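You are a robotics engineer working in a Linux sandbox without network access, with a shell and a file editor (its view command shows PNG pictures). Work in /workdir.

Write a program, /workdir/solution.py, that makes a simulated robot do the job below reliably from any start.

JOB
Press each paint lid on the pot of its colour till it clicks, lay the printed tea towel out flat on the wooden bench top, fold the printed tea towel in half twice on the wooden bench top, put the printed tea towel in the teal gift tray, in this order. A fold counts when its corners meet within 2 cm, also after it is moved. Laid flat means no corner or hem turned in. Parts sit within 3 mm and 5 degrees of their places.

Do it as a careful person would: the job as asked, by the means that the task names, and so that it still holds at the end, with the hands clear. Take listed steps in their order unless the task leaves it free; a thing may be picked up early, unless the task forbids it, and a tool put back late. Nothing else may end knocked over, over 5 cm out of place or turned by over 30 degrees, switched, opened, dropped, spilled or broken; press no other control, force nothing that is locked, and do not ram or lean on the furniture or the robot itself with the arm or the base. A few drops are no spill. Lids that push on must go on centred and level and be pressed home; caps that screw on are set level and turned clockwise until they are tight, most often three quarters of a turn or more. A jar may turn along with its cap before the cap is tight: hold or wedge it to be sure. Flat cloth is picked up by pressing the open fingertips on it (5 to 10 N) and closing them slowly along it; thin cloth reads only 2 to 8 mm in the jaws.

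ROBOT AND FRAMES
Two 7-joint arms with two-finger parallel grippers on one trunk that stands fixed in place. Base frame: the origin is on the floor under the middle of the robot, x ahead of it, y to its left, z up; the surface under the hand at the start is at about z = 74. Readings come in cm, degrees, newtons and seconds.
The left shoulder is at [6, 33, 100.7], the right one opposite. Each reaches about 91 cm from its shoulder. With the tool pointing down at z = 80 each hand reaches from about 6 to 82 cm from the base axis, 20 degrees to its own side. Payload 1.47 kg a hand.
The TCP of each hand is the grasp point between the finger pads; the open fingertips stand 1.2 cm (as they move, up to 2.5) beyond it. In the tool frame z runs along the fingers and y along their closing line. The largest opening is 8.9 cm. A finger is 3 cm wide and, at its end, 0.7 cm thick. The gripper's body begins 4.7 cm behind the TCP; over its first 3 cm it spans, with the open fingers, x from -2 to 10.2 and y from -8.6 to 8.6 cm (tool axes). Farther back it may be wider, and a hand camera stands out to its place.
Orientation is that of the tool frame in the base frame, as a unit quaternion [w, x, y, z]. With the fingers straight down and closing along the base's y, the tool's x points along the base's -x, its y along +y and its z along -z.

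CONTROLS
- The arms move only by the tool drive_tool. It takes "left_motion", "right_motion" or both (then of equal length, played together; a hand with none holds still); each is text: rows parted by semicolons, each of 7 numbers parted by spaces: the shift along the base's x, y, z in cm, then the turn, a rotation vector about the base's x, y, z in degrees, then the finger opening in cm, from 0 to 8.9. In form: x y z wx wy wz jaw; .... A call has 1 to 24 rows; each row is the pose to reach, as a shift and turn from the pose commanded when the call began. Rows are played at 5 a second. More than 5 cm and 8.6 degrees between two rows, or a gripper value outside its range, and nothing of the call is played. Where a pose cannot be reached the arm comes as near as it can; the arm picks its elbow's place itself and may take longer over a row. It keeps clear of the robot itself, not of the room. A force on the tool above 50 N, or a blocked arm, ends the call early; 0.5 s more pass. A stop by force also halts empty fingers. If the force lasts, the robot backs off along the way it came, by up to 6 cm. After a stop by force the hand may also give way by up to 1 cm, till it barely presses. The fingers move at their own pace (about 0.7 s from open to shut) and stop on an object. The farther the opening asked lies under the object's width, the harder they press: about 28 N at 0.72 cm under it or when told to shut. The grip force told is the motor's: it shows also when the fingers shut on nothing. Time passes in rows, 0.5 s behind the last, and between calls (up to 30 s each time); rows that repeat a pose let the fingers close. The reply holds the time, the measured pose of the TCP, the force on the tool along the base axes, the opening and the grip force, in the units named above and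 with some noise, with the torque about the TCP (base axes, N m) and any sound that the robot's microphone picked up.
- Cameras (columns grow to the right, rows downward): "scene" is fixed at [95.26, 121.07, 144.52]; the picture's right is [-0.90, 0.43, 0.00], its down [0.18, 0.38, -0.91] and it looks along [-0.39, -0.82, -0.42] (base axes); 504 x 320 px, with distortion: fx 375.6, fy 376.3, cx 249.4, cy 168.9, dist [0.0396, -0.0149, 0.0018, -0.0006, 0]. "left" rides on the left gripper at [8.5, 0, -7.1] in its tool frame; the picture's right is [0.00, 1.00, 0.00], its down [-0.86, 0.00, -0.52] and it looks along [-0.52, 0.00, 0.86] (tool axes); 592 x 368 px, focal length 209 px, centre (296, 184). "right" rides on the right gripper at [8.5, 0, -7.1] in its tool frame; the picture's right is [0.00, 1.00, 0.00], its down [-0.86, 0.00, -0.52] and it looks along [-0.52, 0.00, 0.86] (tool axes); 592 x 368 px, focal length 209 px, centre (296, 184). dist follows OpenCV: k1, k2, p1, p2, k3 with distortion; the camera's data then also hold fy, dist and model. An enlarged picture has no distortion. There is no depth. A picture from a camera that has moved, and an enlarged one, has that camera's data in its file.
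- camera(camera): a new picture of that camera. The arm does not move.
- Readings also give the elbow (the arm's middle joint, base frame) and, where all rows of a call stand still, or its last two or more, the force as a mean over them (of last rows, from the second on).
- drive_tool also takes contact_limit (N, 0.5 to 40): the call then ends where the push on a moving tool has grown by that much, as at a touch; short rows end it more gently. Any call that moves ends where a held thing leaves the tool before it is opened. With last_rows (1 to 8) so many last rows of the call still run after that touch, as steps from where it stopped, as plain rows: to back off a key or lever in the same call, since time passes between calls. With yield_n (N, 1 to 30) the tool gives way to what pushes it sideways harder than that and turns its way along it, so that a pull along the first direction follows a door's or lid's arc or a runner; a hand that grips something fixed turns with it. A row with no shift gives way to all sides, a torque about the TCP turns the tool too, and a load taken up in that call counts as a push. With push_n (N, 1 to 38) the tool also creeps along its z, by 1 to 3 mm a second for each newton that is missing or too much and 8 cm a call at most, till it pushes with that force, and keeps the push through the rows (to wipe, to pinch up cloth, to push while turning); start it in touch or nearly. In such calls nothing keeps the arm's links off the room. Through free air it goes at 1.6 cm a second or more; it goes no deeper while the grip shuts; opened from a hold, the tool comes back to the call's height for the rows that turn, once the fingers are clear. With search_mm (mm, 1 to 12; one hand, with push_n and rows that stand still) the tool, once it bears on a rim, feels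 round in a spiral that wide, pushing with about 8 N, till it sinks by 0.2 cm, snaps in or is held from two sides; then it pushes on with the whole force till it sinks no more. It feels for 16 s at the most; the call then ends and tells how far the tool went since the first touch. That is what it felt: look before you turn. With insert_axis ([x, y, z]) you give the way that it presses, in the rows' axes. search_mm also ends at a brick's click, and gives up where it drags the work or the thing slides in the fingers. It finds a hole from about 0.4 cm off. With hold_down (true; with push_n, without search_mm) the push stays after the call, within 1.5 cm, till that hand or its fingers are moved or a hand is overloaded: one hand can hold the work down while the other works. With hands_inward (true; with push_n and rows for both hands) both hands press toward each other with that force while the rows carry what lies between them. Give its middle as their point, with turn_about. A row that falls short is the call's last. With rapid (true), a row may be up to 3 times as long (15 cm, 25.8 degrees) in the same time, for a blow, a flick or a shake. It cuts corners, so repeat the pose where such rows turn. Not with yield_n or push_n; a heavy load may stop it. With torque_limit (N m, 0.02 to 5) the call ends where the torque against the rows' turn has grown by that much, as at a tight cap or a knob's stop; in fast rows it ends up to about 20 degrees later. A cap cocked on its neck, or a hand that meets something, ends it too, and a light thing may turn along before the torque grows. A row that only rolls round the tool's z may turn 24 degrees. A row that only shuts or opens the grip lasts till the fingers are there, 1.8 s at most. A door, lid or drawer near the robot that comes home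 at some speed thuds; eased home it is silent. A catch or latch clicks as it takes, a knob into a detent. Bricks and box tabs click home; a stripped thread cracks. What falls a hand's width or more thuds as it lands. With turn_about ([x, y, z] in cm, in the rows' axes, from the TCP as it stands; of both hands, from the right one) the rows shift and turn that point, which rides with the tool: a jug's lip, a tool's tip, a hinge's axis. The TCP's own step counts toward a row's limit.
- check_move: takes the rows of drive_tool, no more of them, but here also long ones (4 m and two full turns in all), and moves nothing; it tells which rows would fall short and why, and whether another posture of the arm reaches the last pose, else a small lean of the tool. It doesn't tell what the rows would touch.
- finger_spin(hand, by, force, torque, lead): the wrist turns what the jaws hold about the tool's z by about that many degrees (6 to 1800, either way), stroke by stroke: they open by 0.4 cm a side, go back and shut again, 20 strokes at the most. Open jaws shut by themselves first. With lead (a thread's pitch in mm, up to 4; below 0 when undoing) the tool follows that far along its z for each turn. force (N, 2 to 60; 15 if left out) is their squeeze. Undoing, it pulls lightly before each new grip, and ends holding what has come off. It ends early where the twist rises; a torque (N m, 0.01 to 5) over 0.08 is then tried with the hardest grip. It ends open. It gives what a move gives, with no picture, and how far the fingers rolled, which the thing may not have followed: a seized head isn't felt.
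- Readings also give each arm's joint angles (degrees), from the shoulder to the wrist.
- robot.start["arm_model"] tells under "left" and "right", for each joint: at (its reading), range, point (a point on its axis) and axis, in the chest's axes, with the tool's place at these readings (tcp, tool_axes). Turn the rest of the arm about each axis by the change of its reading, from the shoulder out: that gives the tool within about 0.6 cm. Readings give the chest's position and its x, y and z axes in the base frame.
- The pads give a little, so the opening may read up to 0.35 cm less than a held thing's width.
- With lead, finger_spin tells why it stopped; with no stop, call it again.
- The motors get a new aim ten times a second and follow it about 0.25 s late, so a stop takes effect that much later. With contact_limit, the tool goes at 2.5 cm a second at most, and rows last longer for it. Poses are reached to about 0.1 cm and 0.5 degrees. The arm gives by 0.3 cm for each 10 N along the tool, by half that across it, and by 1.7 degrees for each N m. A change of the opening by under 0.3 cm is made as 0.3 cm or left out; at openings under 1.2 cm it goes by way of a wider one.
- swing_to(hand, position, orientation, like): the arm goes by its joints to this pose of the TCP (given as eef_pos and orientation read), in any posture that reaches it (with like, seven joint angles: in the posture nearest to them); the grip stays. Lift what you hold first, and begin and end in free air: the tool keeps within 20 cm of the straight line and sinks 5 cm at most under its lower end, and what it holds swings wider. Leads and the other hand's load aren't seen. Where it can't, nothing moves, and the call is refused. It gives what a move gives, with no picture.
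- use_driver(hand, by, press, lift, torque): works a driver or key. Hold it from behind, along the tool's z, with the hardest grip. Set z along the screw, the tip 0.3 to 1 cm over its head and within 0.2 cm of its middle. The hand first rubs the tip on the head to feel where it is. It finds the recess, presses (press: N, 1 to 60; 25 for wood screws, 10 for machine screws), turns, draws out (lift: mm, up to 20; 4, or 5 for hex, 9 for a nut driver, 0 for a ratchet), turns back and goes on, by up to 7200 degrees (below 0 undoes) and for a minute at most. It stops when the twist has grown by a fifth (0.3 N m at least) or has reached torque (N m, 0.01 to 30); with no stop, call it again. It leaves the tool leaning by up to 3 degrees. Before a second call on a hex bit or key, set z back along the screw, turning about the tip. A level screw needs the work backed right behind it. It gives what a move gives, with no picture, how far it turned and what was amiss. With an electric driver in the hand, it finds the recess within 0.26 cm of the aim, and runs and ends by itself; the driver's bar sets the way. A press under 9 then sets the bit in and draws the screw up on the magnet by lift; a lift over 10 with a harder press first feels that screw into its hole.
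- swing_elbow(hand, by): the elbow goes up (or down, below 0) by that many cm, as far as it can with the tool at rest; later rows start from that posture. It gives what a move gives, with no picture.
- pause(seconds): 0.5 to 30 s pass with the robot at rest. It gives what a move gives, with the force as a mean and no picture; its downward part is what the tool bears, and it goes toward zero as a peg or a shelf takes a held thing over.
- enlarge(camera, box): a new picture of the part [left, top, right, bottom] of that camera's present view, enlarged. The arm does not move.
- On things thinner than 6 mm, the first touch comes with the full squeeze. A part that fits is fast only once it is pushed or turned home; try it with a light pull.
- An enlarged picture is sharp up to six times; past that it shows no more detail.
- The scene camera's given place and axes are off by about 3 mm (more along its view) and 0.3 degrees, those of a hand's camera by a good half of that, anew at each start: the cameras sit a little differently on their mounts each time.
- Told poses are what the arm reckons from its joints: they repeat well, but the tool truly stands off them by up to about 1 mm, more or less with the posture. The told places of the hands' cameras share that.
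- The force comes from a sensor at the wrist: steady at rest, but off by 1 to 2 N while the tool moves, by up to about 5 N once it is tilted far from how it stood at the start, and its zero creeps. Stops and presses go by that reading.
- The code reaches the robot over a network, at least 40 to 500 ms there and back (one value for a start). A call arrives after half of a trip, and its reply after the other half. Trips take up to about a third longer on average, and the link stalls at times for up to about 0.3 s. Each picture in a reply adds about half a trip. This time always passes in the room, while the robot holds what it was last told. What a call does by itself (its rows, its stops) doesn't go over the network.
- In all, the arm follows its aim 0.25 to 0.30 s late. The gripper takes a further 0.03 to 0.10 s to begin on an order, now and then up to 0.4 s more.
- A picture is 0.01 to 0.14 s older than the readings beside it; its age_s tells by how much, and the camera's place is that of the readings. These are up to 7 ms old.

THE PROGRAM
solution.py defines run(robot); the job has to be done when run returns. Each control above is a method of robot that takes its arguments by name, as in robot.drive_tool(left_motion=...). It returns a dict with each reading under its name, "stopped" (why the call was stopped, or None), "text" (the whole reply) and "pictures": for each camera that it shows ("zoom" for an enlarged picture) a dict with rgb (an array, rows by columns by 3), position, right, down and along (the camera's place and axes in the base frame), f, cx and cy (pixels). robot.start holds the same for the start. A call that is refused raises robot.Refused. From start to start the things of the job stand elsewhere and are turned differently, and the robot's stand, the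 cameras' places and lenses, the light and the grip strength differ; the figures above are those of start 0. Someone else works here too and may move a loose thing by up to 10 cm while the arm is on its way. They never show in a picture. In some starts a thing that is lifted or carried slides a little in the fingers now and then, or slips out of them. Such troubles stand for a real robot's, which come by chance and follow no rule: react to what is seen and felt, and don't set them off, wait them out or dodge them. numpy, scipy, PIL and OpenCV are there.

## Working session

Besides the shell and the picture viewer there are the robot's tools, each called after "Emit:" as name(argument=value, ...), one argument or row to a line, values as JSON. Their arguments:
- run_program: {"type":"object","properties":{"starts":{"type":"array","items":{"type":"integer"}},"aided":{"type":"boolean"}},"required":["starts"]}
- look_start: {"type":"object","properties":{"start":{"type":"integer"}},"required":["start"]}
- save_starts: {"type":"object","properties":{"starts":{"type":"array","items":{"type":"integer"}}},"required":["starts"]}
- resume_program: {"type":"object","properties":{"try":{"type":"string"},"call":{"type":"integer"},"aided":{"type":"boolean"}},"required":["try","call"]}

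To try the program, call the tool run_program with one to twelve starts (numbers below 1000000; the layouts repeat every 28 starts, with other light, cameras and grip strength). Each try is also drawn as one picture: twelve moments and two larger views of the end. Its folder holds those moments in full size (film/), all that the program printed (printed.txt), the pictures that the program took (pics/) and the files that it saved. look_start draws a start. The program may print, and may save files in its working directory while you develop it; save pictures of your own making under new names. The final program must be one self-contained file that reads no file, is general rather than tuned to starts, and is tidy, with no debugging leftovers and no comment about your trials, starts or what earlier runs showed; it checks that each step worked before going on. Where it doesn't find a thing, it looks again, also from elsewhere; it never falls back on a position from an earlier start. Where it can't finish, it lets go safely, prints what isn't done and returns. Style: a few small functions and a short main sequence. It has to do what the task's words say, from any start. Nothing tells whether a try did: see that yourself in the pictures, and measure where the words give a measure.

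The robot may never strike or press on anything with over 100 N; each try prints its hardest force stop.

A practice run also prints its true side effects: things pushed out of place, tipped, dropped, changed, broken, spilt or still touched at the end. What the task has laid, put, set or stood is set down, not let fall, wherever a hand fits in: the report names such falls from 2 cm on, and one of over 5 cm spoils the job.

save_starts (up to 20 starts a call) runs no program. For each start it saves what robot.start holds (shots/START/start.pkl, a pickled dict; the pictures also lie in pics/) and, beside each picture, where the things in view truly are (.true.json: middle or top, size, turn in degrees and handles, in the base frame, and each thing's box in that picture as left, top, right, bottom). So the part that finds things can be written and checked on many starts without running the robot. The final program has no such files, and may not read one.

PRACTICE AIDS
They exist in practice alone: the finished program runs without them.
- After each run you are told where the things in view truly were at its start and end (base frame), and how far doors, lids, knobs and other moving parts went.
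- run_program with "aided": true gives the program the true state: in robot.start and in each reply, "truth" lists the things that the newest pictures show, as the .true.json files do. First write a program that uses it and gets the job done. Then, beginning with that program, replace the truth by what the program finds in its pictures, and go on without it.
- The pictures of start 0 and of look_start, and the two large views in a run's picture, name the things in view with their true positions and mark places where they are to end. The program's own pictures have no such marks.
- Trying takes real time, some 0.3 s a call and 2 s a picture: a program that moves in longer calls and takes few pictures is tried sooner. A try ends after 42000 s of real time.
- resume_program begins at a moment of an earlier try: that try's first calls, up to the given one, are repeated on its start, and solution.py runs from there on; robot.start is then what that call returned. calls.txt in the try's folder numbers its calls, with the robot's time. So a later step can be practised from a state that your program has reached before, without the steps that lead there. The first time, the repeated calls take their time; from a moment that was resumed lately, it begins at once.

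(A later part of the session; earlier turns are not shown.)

```bash
cd /workdir && sed -n 1,380p src/cloth.py
```

```text
X, Y = np.eye(2)
FACING = {"left": 270.0, "right": 90.0}
CROSSWISE = {"left": 180.0, "right": 90.0}
BITES, GAP, HEM, INSET, FINGER = (3.0, 3.4, 3.8), 1.2, 2.1, 1.5, 0.7
LAYER, HALF_LAYER, TRAY_FLOOR = 0.13, 0.05, 0.4
LET_FALL = (1.3, 0, 0), (2, 0, 0), (2.7, 0, 0.1), (3.4, 0, 0.3), (3.4, 0, 0.8), (3.4, 0, 2), (3.4, 0, 3.2)
PAT_DOWN = (1.3, 0, 0), (2.3, 0, 0.5), (3.4, 0, 0.9), (3.4, 0, 0.9), (2.4, 1, 0.8), (1.4, 2, 0.2), (1.4, 2, 0), (1.4, 2, 1), (1.4, 2, 5.5)
LEAVE = (1.3, 0, 0), (2, 0, 0), (2.5, 0, 0.3), (2.5, 0, 1.5), (2.5, 0, 3.2)
FOLD_GAP = 2.0
PROBES = 4.5, 2.2, 1.8, 1.4, 1.0, 0.6
Bite = collections.namedtuple("Bite", "xy out yaw")
Pile = collections.namedtuple("Pile", "thickness level depth gap force")
Edge = collections.namedtuple("Edge", "way pile insets yaws")
SINGLE, DOUBLE, FOURFOLD = Pile(LAYER, 0.4, 3.0, GAP, 6), Pile(0.22, 1.1, 3.2, GAP, 9.5), Pile(0.43, 1.1, 2.8, GAP, 13.5)
LOOSE_EDGES = [Edge(way, SINGLE, (inset, 2.5), (270, yaw)) for way, yaw in ((90, 90), (22, 270)) for inset in (2.5, 4.5)]
NEAR_EDGE = Edge(90, SINGLE, (INSET, INSET), (270, 90))
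LEFT_EDGE = Edge(0, DOUBLE, (INSET, 2.8), (270, 270))
LAST_FOLD = Edge(0, FOURFOLD, (3.0, 3.0), (270, 270))
FOLD_IN_TRAY = LAST_FOLD._replace(way=90)


def way_of(ends):
    """The way from an edge's right end, which is given last, to its left one."""
    return unit(ends[0] - ends[1])


def raised(p, by):
    return p + vec(0, 0, by, 0, 0, 0)


def level_reach(hand, p, limit=63.8):
    """The pose, leaning as far as it takes to reach it, but so that both fingertips stay on one level."""
    way = toward(p[3]) * np.sign(toward(p[3]) @ (p[:2] - SHOULDER[hand][:2]))
    p = p.copy()
    for _ in range(15):
        if stretch(hand, p) > limit and way @ unit(p[:2] - SHOULDER[hand][:2]) > 0.3:
            p += vec(0, 0, 0.04, 0, *(2 * way))
    return reachable(hand, p, limit + 0.4)


def levelled(poses, limit=63.8):
    """The poses within reach; a right hand that stands before the left one leans along with it, so that the wrists keep apart."""
    leaning = {h: level_reach(h, p, limit) for h, p in poses.items()}
    if len(poses) == 2 and poses["left"][0] > poses["right"][0] + 8:
        leaning["right"] = level_reach("right", poses["right"] + leaning["left"] - poses["left"], limit)
    return leaning


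def abreast(middle, height, span, yaws=FACING, across=Y):
    """Poses for both hands; across points from the right one to the left one."""
    return {h: reachable(h, pose(middle + SIDE[h] * across * span / 2, TOP + height, yaws[h] + heading(across) - 90)) for h in HANDS}


def over(hand, xy, height, yaw=180.0):
    return {hand: reachable(hand, pose(xy, TOP + height, yaw))}


def apart(bot):
    return norm(bot.pose("left")[:3] - bot.pose("right")[:3])


def carry(bot, *stations, **options):
    """Takes the hands through the stations and makes sure that they got there."""
    if any(p[2] < TOP + 15 and norm(p[4:]) > 56 for station in stations for p in station.values()):
        raise Setback("a place is out of reach")
    stopped = bot.follow({h: [s[h] for s in stations] for h in stations[0]}, **options)["stopped"]
    if stopped or bot.misses(stations[-1]):
        raise Setback(stopped or "a hand fell short")


def visit(bot, station, **options):
    """Takes empty hands as near as they get to a place to look from, if need be in a fresh posture."""
    for _ in range(2):
        if bot.follow({h: [p] for h, p in station.items()}, **options)["stopped"] or not bot.misses(station):
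            return
        for h in station:
            bot.relax(h)


class Bench:
    """The bench's near edge, the tray, and the middle of the free lane to the right of it."""

    def __init__(self, bot):
        self.bot = bot
        for xy in ((48, 25), (40, 40), (55, 30), (45, 15)):
            self.post = over("left", xy, 42)
            visit(bot, self.post, jaw=OPEN)
            pic = bot.look("left")
            if self.find_tray(pic):
                break
        else:
            raise Setback("the tray is not to be seen")
        self.post = over("left", (48, max(25, self.tray[1] + 2)), 42)
        self.lane = np.clip(0, self.tray[1] - 45, self.tray[1] - 39)
        scene = Scene(pic, TOP, ((10, self.lane - 5), (60, self.lane + 22)))
        self.edge = np.median(scene.xy[np.argmax(ndi.binary_opening(scene.wood, iterations=3) | scene.cloth, 0), 0, 0])
        self.area = vec(self.edge, self.lane - 27), vec(self.edge + 76, self.tray[1] + 24)

    def find_tray(self, *pics):
        """The tray is what shows teal both on the level of its rim and on that of its foot."""
        levels = [(Scene(pic, TOP), Scene(pic, TOP + TRAY_HEIGHT)) for pic in pics]
        teal = ndi.binary_opening(np.any([foot.teal & rim.teal for foot, rim in levels], 0), iterations=2)
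        if not teal.any():
            return False
        middle, size, angle = cv2.minAreaRect(np.float32(levels[0][0].xy[largest(ndi.binary_dilation(teal, iterations=20), teal) & teal]))
        log("TRAYSEEN", vec(*middle), vec(*size), angle, TRUTH.get("towel tray", {}).get("top"), TRUTH.get("towel tray", {}).get("yaw"))
        if abs(np.sort(size) - TRAY_SIZE).max() > 2.5:
            return False
        self.tray, self.tray_way = vec(*middle), toward(nearest_turn(angle + 90 * (size[1] > size[0]), 90, 180))
        return True

    def beyond_wall(self, xy):
        return (abs((xy - self.tray) @ np.array([right_of(self.tray_way), self.tray_way]).T) - TRAY_SIZE / 2).max(-1)

    def holds(self, scene):
        """Whether the towel lies within the tray's walls."""
        return np.percentile(self.beyond_wall(scene.points()), 99) < 0.5

    def free(self, xy, margin):
        """Whether these places keep that far from the bench's edge and the tray's walls."""
        return (abs(self.beyond_wall(xy)) > margin) & (xy > self.area[0] + margin - (2.5, 0)).all(-1)

    def has_room(self, bite, opening):
        middle, half = bite.xy + bite.out * opening / 2, toward(bite.yaw + 90) * (opening / 2 + 0.3)
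        return self.free(np.linspace(middle - half, middle + half), 1.9).all()

    def see(self, hand, around=None, radius=9, height=0.2, plain=0.0):
        if around is None:
            return Scene(self.bot.look(hand), TOP + height, self.area)
        return Scene(self.bot.look(hand), TOP + height, (np.maximum(around - radius, self.area[0]), around + radius), 0.1 if radius < 15 else 0.2, plain)

    def survey(self, station, height=0.2):
        """The right hand's view of the towel from there, while the left one makes sure of the tray."""
        visit(self.bot, self.post | station, jaw=OPEN)
        for h in HANDS:
            self.bot.relax(h)
        self.find_tray(self.bot.look("left"))
        return self.see("right", height=height)

    def overview(self):
        return self.survey(over("right", (self.edge + 27, self.lane - 6.5), 38, 90))

    def close_view(self, xy):
        visit(self.bot, over("left", self.bot.pose("left")[:2] + 12 * Y, 22, self.bot.pose("left")[3]))
        scene = self.survey(over("right", xy + 3 * X, 22), 0.5)
        log("FOLDED", vec(*cv2.minAreaRect(np.float32(scene.points()))[1]), scene.area(), TW())
        return scene

    def tray_view(self):
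        visit(self.bot, over("right", self.bot.pose("right")[:2] - 8 * Y, 16, self.bot.pose("right")[3]))
        visit(self.bot, over("left", self.tray, 26, 90) | over("right", (self.edge + 20, self.tray[1] - 45), 24), jaw=OPEN)
        scene = Scene(self.bot.look("left"), TOP + 0.9, (self.tray - 18, self.tray + 18), 0.1)
        log("INTRAY", self.tray, vec(*cv2.minAreaRect(np.float32(scene.points()))[0]), vec(*cv2.minAreaRect(np.float32(scene.points()))[1]), scene.area(), TW())
        return scene

    def ends_below(self, guesses, side, height, radius=9):
        """Each hand's close view of its end of an edge."""
        return np.array([self.see(h, guesses[i], radius, height, 0.01).ends(way_of(guesses), side)[i] for i, h in enumerate(HANDS)])


def above(bites, height):
    return levelled({h: pose(bite.xy, TOP + height, bite.yaw) for h, bite in bites.items()})


def finger_loads(bot, hand, unloaded, spread):
    """The sum of the forces on the two fingertips, and by how much the outer one bears more."""
    force, torque = np.split(bot.wrench(hand) - unloaded, 2)
    torque = 100 * torque - np.cross(TIP * pointing(bot.pose(hand)), force)
    return force[2], 2 * torque[:2] @ right_of(spread) / max(spread @ spread, 1)


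def stroke(bot, bites, jaws, thickness, base, force, heights=(8, 3.5, 1.5), balanced=False):
    """One fingertip holds the cloth down at the bite, while the other one, farther out and that much lower, goes through these openings."""
    def touching(h, jaw):
        slope = drops[h] / (max(jaw, 0 if jaws[-1] else 3) + FINGER)
        height = bases[h] + drops[h] - slope * (jaw + FINGER) / 2
        return pose(bites[h].xy + bites[h].out * jaw / 2, TOP + height, bites[h].yaw, -bites[h].out * np.degrees(slope))

    def at(jaw):
        return {h: advance(touching(h, jaw) + leans[h], TIP - tip_length(jaw)) for h in bites}

    bases, drops = dict.fromkeys(bites, base + 0.05), {h: 1.2 * thickness * norm(bite.out) for h, bite in bites.items()}
    hardest = {h: max((raised(touching(h, jaw), 2) for jaw in jaws), key=lambda p: stretch(h, p)) for h in bites}
    leans = {h: p - hardest[h] for h, p in levelled(hardest).items()}
    carry(bot, *({h: reachable(h, raised(p, z), 64.2) for h, p in at(jaws[0]).items()} for z in heights), jaw=jaws[0])
    unloaded, now = {h: bot.wrench(h) for h in bites}, at(jaws[0])
    carry(bot, now, step=0.4)
    for _ in range(8):
        loads = {h: finger_loads(bot, h, unloaded[h], bite.out * (jaws[0] + FINGER)) for h, bite in bites.items()}
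        log("LOAD", *[vec(*loads[h], drops[h], bases[h]) for h in bites])
        if all(press - balanced * abs(excess) > 0.6 * force for press, excess in loads.values()):
            break
        for h, (press, excess) in loads.items():
            tilt = -0.09 * np.clip(excess / press, -1, 1) if balanced and press > 3 else 0
            drops[h] += tilt
            bases[h] += np.clip((press - force) / 20, -force / 25, 0.6) - tilt / 2
        bot.play({h: [[*motion(now[h], p), jaws[0]]] for h, p in at(jaws[0]).items()})
        now = at(jaws[0])
    log("PRESS")
    if max(loads.values())[0] > 35:
        raise Setback("the fingers stand on something")
    bot.play({h: [[*motion(now[h], at(jaw)[h]), jaw] for jaw in jaws] for h in bites})
    if balanced:
        log("AFTER", *[vec(*finger_loads(bot, h, unloaded[h], bite.out * (jaws[-1] + FINGER))) for h, bite in bites.items()])


def pinch(bot, bench, bites, opening, thickness, base=0.0, force=7):
    """Ploughs the cloth up against the inner fingertip and lifts it. Returns whether the fingers hold any."""
    if not all(bench.has_room(bite, opening) for bite in bites.values()):
        raise Setback("no room for the fingers")
    stroke(bot, bites, (*np.arange(opening, 1.3, -0.5), 0), thickness, base, force)
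    bot.follow({h: [p] for h, p in above(bites, 2.7 + thickness).items()}, step=1.5)
    return all(0.15 < bot.width(h) < 2.5 for h in bites)


def release(bot, outs, steps):
    """Opens outward only, so that the hem between the fingers falls that way; steps give opening, advance and rise."""
    rows = {}
    for h, out in outs.items():
        way, back = rotation(bot.pose(h)).apply([[0, 1, 0], [0, 0, -1]])
        way, back = way * np.sign(way[:2] @ out), back if back[0] < 0 else vec(0, 0, 1)
        rows[h] = [[*(way * jaw / 2 + vec(*out, 0) * ahead + back * max(rise, -way[2] * jaw)), 0, 0, 0, jaw] for jaw, ahead, rise in steps]
    bot.play(rows)


def grip_spots(bench, scene, hand):
    points = scene.xy[ndi.distance_transform_edt(scene.cloth) * scene.cell > 2.6]
    return points[bench.free(points, 5.2) & (abs(norm(points - SHOULDER[hand][:2]) - 49) < 29) & (SIDE[hand] * (points[:, 1] - bench.lane) > -20)]


def take_top_layer(bot, bench, hand, spot, yaw, outward):
    out = toward(nearest_turn(yaw + 90, heading(outward), 180))
    for opening, *touch in ((4.0, 0, 0.3, 7), (6.0, 0.25, 0, 12)):
        if pinch(bot, bench, {hand: Bite(spot - out * opening / 2, out, yaw)}, opening, *touch):
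            return
    raise Setback("the fingers did not get the towel")


def take_anywhere(bot, bench, scene, hand, away_from):
    """Pinches the top layer as far from that point as the hand can."""
    spots = grip_spots(bench, scene, hand)
    if not len(spots):
        raise Setback("the towel is out of reach")
    spot = spots[np.argmax(norm(spots - away_from))]
    yaw = heading(spot - SHOULDER[hand][:2]) + 180
    if stretch(hand, pose(spot, TOP + 3)) < 63.8:
        yaw = nearest_turn(heading(spot - away_from) + 90, 180, 180)
    take_top_layer(bot, bench, hand, spot, yaw, spot - scene.points().mean(0))
    log("PINCHED", hand, bot.width(hand))


def take_corner(bot, bench, hand, corner, depth, yaw):
    bite = Bite(corner.xy + corner.short * INSET + corner.long * depth, -corner.long, nearest_turn(heading(corner.short), yaw, 180))
    return bench.has_room(bite, depth + GAP) and pinch(bot, bench, {hand: bite}, depth + GAP, LAYER)


def drop_end(bot, hand):
    carry(bot, over(hand, bot.pose(hand), 2.5, bot.pose(hand)[3]), step=3)
    bot.play({hand: [[0, 0, rise, 0, 0, 0, 3.5] for rise in (0, 3, 7)]})


def fetch(bot, bench):
    """The left hand brings the towel into the lane. Returns the right hand's view of it and where it was let go."""
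    for offset in (8, -12, 24):
        visit(bot, over("left", bench.tray + (15, offset), 30, 270) | over("right", (bench.edge + 22, bench.lane - 32), 30, 90))
        scene = bench.see("left", height=2)
        if len(grip_spots(bench, scene, "left")):
            break
    take_anywhere(bot, bench, scene, "left", scene.points().mean(0) + (10, 10))
    end = vec(bench.edge + 50, bench.lane + 22)
    carry(bot, over("left", bot.pose("left")[:2] - (4, 4), 36), over("left", (bench.edge + 5, bench.lane + 2), 46))
    carry(bot, over("left", end, 8), step=3.5)
    drop_end(bot, "left")
    visit(bot, bench.post | over("right", (bench.edge + 20, bench.lane + 3), 23, 90), jaw=OPEN)
    bot.relax("right")
    scene = bench.see("right")
    log("FETCHED", TW())
    return scene, end


def trail(bot, bench, scene, away_from):
    """The right hand drags the towel up over the bench's edge, so that a corner comes last. Returns how far it went."""
    start, end = vec(bench.edge - 5, min(bench.lane + 10, 0)), vec(bench.edge + 57, bench.lane - 13)
    take_anywhere(bot, bench, scene, "right", away_from)
    carry(bot, over("right", bot.pose("right"), 15), over("right", (bench.edge + 13, bench.lane), 50), over("right", start, 58))
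    carry(bot, over("right", start, 44), over("right", (start + end) / 2, 20), over("right", end, 8), over("right", end - (17, 9), 17), step=4.2)
    bot.relax("right")
    return start, end


def take_tip(bot, bench, start, end):
    """The left hand takes the trailing corner, if that is far enough from the right one. Returns how far."""
    for depth in BITES:
        carry(bot, over("left", start + (17, 0), 23, 270), jaw=OPEN)
        scene = bench.see("left", start + (17, -7), 22)
        if scene.area() < 10:
            return 0
        tip = scene.farthest(start - end)
        inward = unit(scene.points()[norm(scene.points() - tip) < 8].mean(0) - tip)
        seen = [c for c in scene.corners() if norm(c.xy - tip) < 4]
        log("TIP", depth, norm(tip - end), [(np.round(c.xy, 1).tolist(), round(c.flaw, 2)) for c in scene.corners(1)], bot.width("right"), DIST(bot.pose("right")), DIST(vec(*tip, TOP)))
        if norm(tip - end) < 42:
            return 0
        if take_corner(bot, bench, "left", seen[0] if seen else Corner(tip - right_of(inward) * INSET, inward, right_of(inward), 1), depth, 240):
            return norm(tip - end)
    return 0


def take_diagonal(bot, bench, scene):
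    """Returns a span that the hands can spread to."""
    scene, end = (scene, scene.points().mean(0) + (-4, 4)) if len(grip_spots(bench, scene, "right")) else fetch(bot, bench)
    for _ in range(4):
        start, end = trail(bot, bench, scene, end)
        length = take_tip(bot, bench, start, end)
        if length:
            return min(length - 2.5, 44)
        carry(bot, bench.post | over("right", end - (10, 0), 6), jaw={"left": OPEN})
        drop_end(bot, "right")
        scene = bench.overview()
    raise Setback("no two opposite corners found")


def lay_diagonal(bot, bench, span):
    """Laid down by its diagonal the towel shows its other corners. The right hand lets go."""
    near = vec(max(bench.edge + 6, 29), bench.lane + 20 - span / 2)
    carry(bot, abreast(near + (20, 0), 39, span, CROSSWISE), abreast(near + (36, 0), 37, span, CROSSWISE))
    carry(bot, *(abreast(near + (x, 0), z, span, CROSSWISE) for x, z in ((20, 20), (6, 7), (0, 4.5))), step=4)
    bot.play({"right": [[0, 0, rise, 0, 0, 0, 3.5] for rise in (0, 3, 7)]})


def find_ear(bot, bench):
    """The corner next to the one in the left hand, if it lies open."""
    hold = bot.pose("left")[:2]
    carry(bot, over("right", hold + (24, -19), 24, 90), jaw=OPEN)
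    scene = bench.see("right", hold + (28, -12), 22)
    points = scene.points()
    ear = points[np.argmax(points @ toward(25) - 3 * (norm(points - hold) - SHORT).clip(0))]
    short = unit(hold - ear)
    log("EARS", ear, norm(hold - ear), [(np.round(c.xy, 1).tolist(), round(c.flaw, 2), round(heading(c.short) - heading(short))) for c in scene.corners(1)], DIST(bot.pose("left")), DIST(vec(*ear, TOP)))
    seen = [c for c in scene.corners() if norm(c.xy - ear) < 6 and c.short @ short > 0.6]
    if norm(ear - hold) > 23 - 2 * bool(seen):
        return seen[0] if seen else Corner(ear, -right_of(short), short, 1)


def take_ear(bot, bench, span):
    """The right hand changes from the diagonal to the short edge."""
    for again in (False, True):
        if again:
            take_anywhere(bot, bench, bench.see("right"), "right", bot.pose("left")[:2])
        lay_diagonal(bot, bench, max(apart(bot), span - 3) if again else span)
        for depth in BITES:
            ear = find_ear(bot, bench)
            if not ear:
                break
            if take_corner(bot, bench, "right", ear, depth, 160):
                return
    raise Setback("the fingers did not get the corner")


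def pull_taut(bot, bench, yaws, limit):
    """Returns the span at which the held edge is taut, and how it twists the left hand."""
    middle, span = vec(bench.edge + 14, bench.lane + 2), np.clip(apart(bot), 23, 26)
    carry(bot, abreast(middle, 27, span, yaws))
    slack, twist = bot.force("left")[1], bot.state["left_ft_torque"][2]
    while span < limit and slack - bot.force("left")[1] < 4:
        span += 2.5 if span < 27 else 1.2
        carry(bot, abreast(middle, 27, span, yaws))
    log("NOTE U%.1f/%.1f/%.2f" % (span, slack - bot.force("left")[1], bot.state["left_ft_torque"][2] - twist))
    return min(span, limit, SHORT - 2 * INSET), bot.state["left_ft_torque"][2] - twist


class Hold:
    """The way both hands hold an edge of the towel, and where they have to be for any other place of it."""

    def __init__(self, edge, ends, deeper=0.0):
        self.edge, self.ends, self.depth = edge, ends, edge.pile.depth + deeper
        self.length = norm(ends[0] - ends[1])
        self.bites = self.bites_for(ends.mean(0), way_of(ends), -1)
```

```bash
cd /workdir && sed -n 380,719p src/cloth.py
```

```text
        self.bites = self.bites_for(ends.mean(0), way_of(ends), -1)
        self.opening = self.depth + edge.pile.gap

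    def bites_for(self, middle, across, side):
        """Side is 1 or -1 for an edge that lies facing to the right or left of its way, and 0 for one that the towel hangs from."""
        out, turn = side * right_of(across), nearest_turn(heading(across), self.edge.way) - 90
        return {h: Bite(middle - out * self.depth + SIDE[h] * across * (self.length / 2 - inset), out, yaw + turn)
                for h, inset, yaw in zip(HANDS, self.edge.insets, self.edge.yaws)}

    def poses(self, middle, across, side, height):
        return {h: reachable(h, pose(bite.xy, TOP + height, bite.yaw), 62.2) for h, bite in self.bites_for(middle, across, side).items()}

    def lifted(self, back, height, flat=1):
        across = way_of(self.ends)
        return self.poses(self.ends.mean(0) + right_of(across) * back, across, -flat, height)

    def possible(self, bench):
        return (way_of(self.ends) @ toward(self.edge.way) > 0.85 and 15.5 < norm(self.bites["left"].xy - self.bites["right"].xy) < SHORT
                and all(bench.has_room(bite, self.opening) and 22.5 < norm(bite.xy - SHOULDER[h][:2]) < 77 for h, bite in self.bites.items()))


def close_on(bot, bench, hold):
    """Returns whether all layers came up with the fingers."""
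    pile, far = hold.edge.pile, np.argmax(hold.ends[:, 0])
    stroke(bot, hold.bites, (*np.arange(hold.opening, 1.3, -0.5), 0), pile.thickness, 0, pile.force, (5.5, 3, 1.5), pile is FOURFOLD)
    log("SHUT", *map(bot.width, HANDS), TW())
    with contextlib.suppress(Setback):
        if pile is SINGLE:
            carry(bot, above(hold.bites, 2.8), step=1.5)
        elif pile is DOUBLE:
            carry(bot, hold.lifted(0, 2.5), hold.lifted(7, 6.5, 0.4), step=2)
            if bench.see(HANDS[far], hold.ends[far], 12).cover(hold.ends[far] - 2 * X, 4) > 0.06:
                return False
        else:
            carry(bot, hold.lifted(0, 2.5), hold.lifted(0, 6.5), step=2)
            if not 0.29 < bot.width("left") < 0.85:
                return False
        return min(map(bot.width, HANDS)) > 0.15
    return False


def take_edge(bot, bench, scene, edge):
    """Lifts all layers of the edge by its two ends."""
    hold = Hold(edge, scene.ends(scene.axis(toward(edge.way))))
    for deeper in (0, 0.4, 0.8):
        carry(bot, above({h: bite._replace(xy=bite.xy + (hold.depth - 1.2) * bite.out) for h, bite in hold.bites.items()}, 10), jaw=OPEN)
        hold = Hold(edge, bench.ends_below(hold.ends, -1, edge.pile.level), deeper)
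        log("ENDS", round(edge.pile.thickness / 0.11), deeper, *hold.ends, TW())
        if not hold.possible(bench):
            raise Setback("the edge is out of shape")
        held = close_on(bot, bench, hold)
        log("HELD", held, *[bot.width(h) for h in HANDS], *[bot.pose(h)[:3] for h in HANDS], TW())
        if held:
            return hold
        carry(bot, hold.lifted(-0.3, 2), hold.lifted(-0.5, 0.3 + edge.pile.thickness), step=1.5)
        release(bot, {h: bite.out for h, bite in hold.bites.items()}, LET_FALL)
    raise Setback("the fingers did not get the whole edge")


def set_down(bot, goal, out):
    carry(bot, *({h: p + vec(*(-back * out), rise, 0, 0, 0) for h, p in goal.items()} for back, rise in ((2, 3), (0, 1.2), (0, 0.4), (0, 0))), step=2.5)


def comb_out(bot, bench, yaws, span):
    """Hangs the towel in front of the bench, draws it up over the edge and lays it down at full length."""
    length, tail = LONG - HEM, vec(max(bench.edge + 4, 27), bench.lane + max(0, 31 - span) / 2)
    too_far = norm(tail + (LONG, span / 2) - SHOULDER["left"][:2]) - 80
    tail[1] += np.clip(too_far, 0, 2)
    way = toward(np.clip(1.5 * (too_far - 4), 0, 4.5))
    grip = span, yaws, -right_of(way)
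    front, end = tail - way * (tail[0] - bench.edge + 5), tail + way * length
    carry(bot, abreast(front + (15, 2), 30, span - 1, {h: (bot.pose(h)[3] + yaws[h]) / 2 for h in HANDS}), abreast(front, LONG + 2, *grip))
    carry(bot, *(abreast(xy, z, *grip) for xy, z in ((front, LONG - 10), (front + 31 * way, 7), (end - 6 * way, 4))), step=3.8)
    set_down(bot, {h: p - vec(*(2.7 * way), 0, 0, 0, 0) for h, p in abreast(end + 2.7 * way, 0.85, *grip).items()}, way)
    release(bot, dict.fromkeys(HANDS, way), PAT_DOWN)
    log("COMBED", tail, TW())


def loose_edge(bench, scene):
    """A short edge that the hands can take, with an end that the print shows to be a corner."""
    for edge in LOOSE_EDGES if scene.area() > 0.62 * LONG * SHORT else ():
        across = scene.axis(toward(edge.way))
        ends = scene.ends(across)
        known = any(norm(c.xy - end) < 3 and abs(c.short @ across) > 0.8 for c in scene.corners(0.6) for end in ends)
        if known and Hold(edge, ends).possible(bench):
            return edge


def spread(bot, bench, scene, edge):
    """Combs the towel out by this loose edge, or else by a short edge that is first found in the heap."""
    if edge:
        take_edge(bot, bench, scene, edge)
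        yaws = dict(zip(HANDS, edge.yaws))
        comb_out(bot, bench, yaws, pull_taut(bot, bench, yaws, SHORT - sum(edge.insets))[0])
    else:
        take_ear(bot, bench, take_diagonal(bot, bench, scene))
        span, twist = pull_taut(bot, bench, CROSSWISE, SHORT - 2)
        comb_out(bot, bench, FACING | {"left": 90 if twist < 0 and span > 25 else 270}, span)


def flatten(bot, bench):
    """Returns the view of the flat towel, if it comes to that."""
    passes = 0
    for turn in range(25):
        scene = bench.overview()
        edge = passes < 3 and loose_edge(bench, scene)
        log("VIEW_flat", turn, scene.lies_flat(), edge and edge.way, scene.cloth.sum() * 0.04 / 1680, TW(), [(np.round(c.xy, 1).tolist(), round(c.flaw, 2)) for c in scene.corners(1)])
        if passes and scene.lies_flat() and Hold(NEAR_EDGE, scene.ends(scene.axis(Y))).possible(bench):
            return scene
        LATE(bot)
        if bot.time_left() < 0:
            break
        passes = passes + 1 if edge else 0
        try:
            spread(bot, bench, scene, edge)
        except Setback as trouble:
            log("SETBACK", trouble, [f.name for f in _tb.extract_tb(trouble.__traceback__)][1:])
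            let_go(bot, bench)
            passes *= 3


def turn_over(bot, bench, scene, edge, low, high, arc):
    """Lifts the edge toward the opposite one, whose middle is first drawn within these bounds. Returns the hold and the ends of the lower half."""
    ends = scene.ends(scene.axis(toward(edge.way)), 1)
    across, hold = way_of(ends), take_edge(bot, bench, scene, edge)
    ends += ends.mean(0).clip(low, high) - ends.mean(0)
    carry(bot, *(hold.poses(ends.mean(0) - right_of(across) * back, across, side, height) for back, height, side in arc), step=2.8)
    ends = bench.ends_below(ends, 1, edge.pile.level, 8.5)
    log("TAILS", *ends, norm(ends[0] - ends[1]) - hold.length, TW())
    if abs(norm(ends[0] - ends[1]) - hold.length) > 3:
        raise Setback("the lower half is out of shape")
    return hold, ends


def lay_on(bot, bench, hold, ends, goal):
    """Sets the ends of the held edge down at the goal, which moves along with the ends of the lower half if they slide ahead."""
    for last in (False, False, True):
        across, slid = way_of(goal), np.zeros(2)
        set_down(bot, hold.poses(goal.mean(0), across, 1, 0.9), right_of(across))
        with contextlib.suppress(Setback):
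            slid = ((bench.ends_below(ends, 1, SINGLE.level, 6) - ends) @ right_of(across)).clip(0, 2.5)
        log("SLID", slid, TW())
        if last or max(slid) < 0.7:
            return goal.mean(0), across
        ends, goal = (points + np.outer(slid, right_of(across)) for points in (ends, goal))


def fold_along(bot, bench, scene):
    """Turns the near half over onto the far one."""
    arc = (29, 26, 0), (22, 20.5, 0), (14, 13, 0)
    hold, ends = turn_over(bot, bench, scene, NEAR_EDGE, None, (max(bench.edge + 28, 55), bench.tray[1] - 40), arc)
    across = way_of(ends)
    goal = ends + np.outer((-0.2, 0.5), right_of(across)) - 0.5 * across
    carry(bot, hold.poses(goal.mean(0) - 6 * right_of(across), way_of(goal), 1, 7), step=2.8)
    middle, across = lay_on(bot, bench, hold, ends, goal)
    log("DOWN", *[bot.pose(h)[:3] for h in HANDS], TW())
    release(bot, dict.fromkeys(HANDS, right_of(across)), PAT_DOWN)
    carry(bot, hold.poses(middle, across, 1, 10))
    log("CORNERS 0", *ends, TW())
    return bench.close_view(middle - X * LONG / 4)


def fold_across(bot, bench, scene):
    """Turns the left half over onto the right one, corners on corners, and smooths its edge outward."""
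    arc = (25, 13, 0), (16, 12, 0), (10, 9, 0.4), (6, 7, 0.7)
    hold, ends = turn_over(bot, bench, scene, LEFT_EDGE, (0, min(-14, bench.tray[1] - 38)), None, arc)
    across = way_of(ends)
    out = right_of(across)
    middle = ends[0] + (0.25 - hold.length / 2) * across + 0.4 * out
    set_down(bot, hold.poses(middle, across, 1, 0.9), out)
    log("DOWN", *[bot.pose(h)[:3] for h in HANDS], TW())
    release(bot, dict.fromkeys(HANDS, out), LET_FALL)
    log("LOOSE", TW())
    stroke(bot, hold.bites_for(middle - 2.8 * out, across, 1), np.arange(1.3, 6, 0.5), -0.12, 0.55, 3.5, (4, 1.5))
    bot.play({h: [[0, 0, rise, 0, 0, 0, 6.2] for rise in (1, 3)] for h in HANDS})
    carry(bot, hold.poses(middle, across, 1, 6), hold.poses(middle, across, 1, 10))
    return bench.close_view(middle + Y * SHORT / 4)


def move_pile(bot, hold, middle, across):
    """Lays the folded towel down round this middle, with some slack: that evens out what its layers slid in the fingers."""
    start, angle, far = hold.ends.mean(0), heading(way_of(hold.ends)), right_of(across)
    way = (0, 0, 11), (0, 0.05, 17), (0.1, 0.3, 21), (0.5, 0.7, 22), (1, 1, 22)
    carry(bot, *(hold.poses(start + (middle + 6.9 * far - start) * gone, toward(angle + (heading(across) - angle) * turned), -1, height)
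                 for gone, turned, height in way), step=3.5)
    log("HUNG", bot.width("left"), bot.width("right"), bot.force("left"), bot.force("right"), TW())
    descent = (6.9, 16.6), (2.4, 13.7), (-7.6, 1.1)
    carry(bot, *(hold.poses(middle + ahead * far, across, -1, height) for ahead, height in descent), step=1.5)
    log("LANDED", middle, far, TW())
    release(bot, dict.fromkeys(HANDS, -far), LEAVE)
    carry(bot, *(hold.poses(middle - 7.6 * far, across, -1, height) for height in (5, 10)))


def put_in_tray(bot, bench, scene):
    hold = take_edge(bot, bench, scene, LAST_FOLD)
    along = (scene.points() - scene.ends(scene.axis(X)).mean(0)) @ way_of(hold.ends)
    move_pile(bot, hold, bench.tray - (np.percentile(along, (1, 99)).mean() + 0.4) * bench.tray_way, bench.tray_way)
    return bench.tray_view()


def take_back(bot, bench, scene):
    middle = vec(max(bench.edge + 20, 45), min(-5, bench.tray[1] - 30))
    move_pile(bot, take_edge(bot, bench, scene, FOLD_IN_TRAY), middle, X)
    return bench.close_view(middle)


def unfold(bot, bench, scene):
    """Turns the top corner aside and combs the towel out by the next two, which are the ends of a short edge."""
    hem = scene.axis(X)
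    inward, yaws = -right_of(hem), {h: FACING[h] + heading(hem) for h in HANDS}
    spot = scene.corner(-inward, hem) - 6 * hem + 3.5 * inward
    log("UNFOLD", spot, TW())
    take_top_layer(bot, bench, "right", spot, yaws["right"], hem)
    carry(bot, *(over("right", spot + part * (10.5 * inward - 9 * hem), height, yaws["right"]) for part, height in ((0.5, 6), (1, 4))), step=3)
    log("PEEL 4", bot.width("right"), TW())
    drop_end(bot, "right")
    carry(bot, over("right", spot - 22 * inward, 14, yaws["right"]))
    take_top_layer(bot, bench, "left", spot, yaws["left"], hem)
    carry(bot, *(over("left", spot + gone * inward, height, yaw) for gone, height, yaw in ((3, 7, 260), (13, 11, 220), (22, 8, 180))), step=3)
    log("PEEL 3", bot.width("left"), TW())
    take_top_layer(bot, bench, "right", spot, yaws["right"], hem)
    log("PEEL 2", bot.width("right"), TW())
    comb_out(bot, bench, dict.fromkeys(HANDS, 90), SHORT - 8)


def corner_below(bot, bench, hand, guess, ways, level, yaw):
    """The outline's corner as it is seen from straight above."""
    carry(bot, over(hand, guess + 7 * toward(yaw), 8, yaw), jaw=OPEN)
    corner = bench.see(hand, guess, 7, level + 0.4, 0.01).corner(*ways, guess)
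    log("OUTLINE", corner, *ways, TW())
    return corner


def pile_heights(bot, hand, spots, level, yaw):
    """The heights at which the shut fingertips rest on these spots, up to the first one that lacks a layer.

    The arm gives outward as it presses, which is made up for."""
    now, heights = pose(spots[0], TOP + level + 3.5, yaw), []
    carry(bot, {hand: raised(now, 2)}, jaw=0)
    carry(bot, {hand: now})
    for xy in spots:
        pressed = pose(xy - 0.2 * unit(xy - SHOULDER[hand][:2]), TOP + level - 0.05, yaw)
        hop = (now, 3.5), (now, 3.5), (xy, 3.5), (xy, 1.6), (xy, 0.7)
        path = *(pose(place, TOP + level + z, yaw) for place, z in hop[0 if heights else 3:]), pressed, pressed
        stopped, now = bot.play({hand: [[*motion(now, p), 0] for p in path]})["stopped"], pressed
        if stopped:
            raise Setback(stopped)
        heights.append(bot.pose(hand)[2] - TOP - level)
        if heights[-1] < max(heights[:2]) - HALF_LAYER:
            break
    bot.play({hand: [[0, 0, rise, 0, 0, 0, 0] for rise in (2, 5.5)]})
    return heights


def inner_edge(bot, bench, hand, start, out, level, yaw):
    """How far short of the outline the shortest layer ends, and how high the pile is where its hems lie on one another."""
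    insets = [inset for inset in PROBES if bench.free(start + (FINGER - inset) * out, 1.9)]
    if len(insets) < 3:
        raise Setback("the corners lie against a wall")
    heights = pile_heights(bot, hand, start + np.outer(FINGER - vec(*insets), out), level, yaw)
    log("PROBES", out, np.round(heights, 3).tolist(), TW())
    full = max(heights[:2])
    profile = [*zip(heights, insets), (full - 2 * HALF_LAYER, insets[-1] - 0.4)]
    low = next(i for i, (height, _) in enumerate(profile) if height < full - HALF_LAYER)
    return np.interp(full - HALF_LAYER, *zip(profile[low], profile[low - 1])) if low else insets[0], max(heights)


def corner_gap(bot, bench, hand, scene, hem, level):
    """How far apart the four corners lie: the outline shows the outermost ones, and the pile gets thinner where the innermost one ends."""
    ways = np.array([right_of(hem), hem])
    yaws = [nearest_turn(heading(way) + 90, 135, 180) for way in ways]
    corner, gaps, rims = corner_below(bot, bench, hand, scene.corner(*ways), ways, level, yaws[0]), np.zeros(2), np.zeros(2)
    for i in range(2):
        gaps[i], rims[i] = inner_edge(bot, bench, hand, corner - 1.8 * ways[1 - i], ways[i], level, yaws[i])
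        if norm(gaps) > tolerance(bot):
            return norm(gaps)
    excess = rims.mean() - pile_heights(bot, hand, [scene.points().mean(0) + 3 * ways[0]], level, yaws[1])[0]
    moved = ways @ (corner_below(bot, bench, hand, corner, ways, level, yaws[1]) - corner)
    log("GAUGE", gaps, excess, moved, norm(gaps + (moved - 0.3).clip(0)), TW())
    return max(norm(gaps + (moved - 0.3).clip(0)), 0 if 0.04 < excess < 0.17 else 3)


def tolerance(bot):
    """The gap between the corners that is let pass: wider as the time for another go runs out."""
    return np.interp(bot.time_left(), (0, 2500, 4000, 9000), (50, 3.2, 2.4, 1.95))


def neat(bot, scene, layers):
    """Passes the view on if the pile shows its share of the towel's area and of its print."""
    log("NEAT", layers, len(scene.hearts), scene.area())
    if tolerance(bot) < 4 and (len(scene.hearts) < 16 // layers - 1 or not 0.9 < scene.area() * layers / (LONG * SHORT) < 1.17):
        raise Setback("the pile is untidy")
    return scene


def let_go(bot, bench):
    """Lays down in the lane whatever the hands still hold, and lifts them clear."""
    for h in HANDS:
        bot.relax(h)
    holding = [h for h in HANDS if bot.jaw[h] == 0 and bot.width(h) > 0.08]
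    if holding and max(bot.pose(h)[2] for h in holding) > TOP + 8:
        middle = np.mean([bot.pose(h)[:2] for h in HANDS], 0)
        spread = {h: (bot.pose(h)[:2] - middle) * min(1, 45 / apart(bot)) for h in HANDS}
        bot.follow({h: [reachable(h, pose(vec(bench.edge + ahead, bench.lane + 3) + spread[h], TOP + height, bot.pose(h)[3]))
                        for ahead, height in ((16, 42), (36, 25), (36, 6))] for h in HANDS})
        bot.follow({h: [reachable(h, pose(bot.pose(h), TOP + 5.5, bot.pose(h)[3]))] for h in HANDS})
    bot.fingers(HANDS, 4)
    for h in sorted(HANDS, key=lambda h: -bot.pose(h)[0]):
        clear = raised(bot.pose(h), max(0, TOP + 14 - bot.pose(h)[2]))
        bot.go(h, *(reachable(h, clear + vec(0, SIDE[h] * aside, 0, 0, 0, 0)) for aside in (0, 10)))


def fold_and_pack(bot, bench, scene):
    """Returns how far apart the corners lay on the bench or lie in the tray, whichever is more; if that is too far, unfolds the towel instead."""
    scene = neat(bot, fold_along(bot, bench, scene), 2)
    scene = neat(bot, fold_across(bot, bench, scene), 4)
    log("JUDGE", TW())
    gap = corner_gap(bot, bench, "right", scene, scene.axis(X), 0)
    if gap < tolerance(bot):
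        log("JUDGED", TW())
        scene = neat(bot, put_in_tray(bot, bench, scene), 4)
        gap = max(gap, corner_gap(bot, bench, "left", scene, scene.axis(Y), TRAY_FLOOR) if bench.holds(scene) else 10)
        if gap < tolerance(bot):
            return gap
        scene = take_back(bot, bench, scene)
    print("Folding anew: the corners lay about %.1f cm apart" % gap)
    unfold(bot, bench, scene)


def pack_towel(bot, bench):
    """Begins anew with the flat towel till the corners meet in the tray. Returns how far apart they lie, if it came to that."""
    gap = None
    while gap is None and (scene := flatten(bot, bench)):
        try:
            gap = fold_and_pack(bot, bench, scene)
        except Setback as trouble:
            log("SETBACK", trouble, [f.name for f in _tb.extract_tb(trouble.__traceback__)][1:], TW())
            print("Folding anew:", trouble)
            let_go(bot, bench)
    return gap
```

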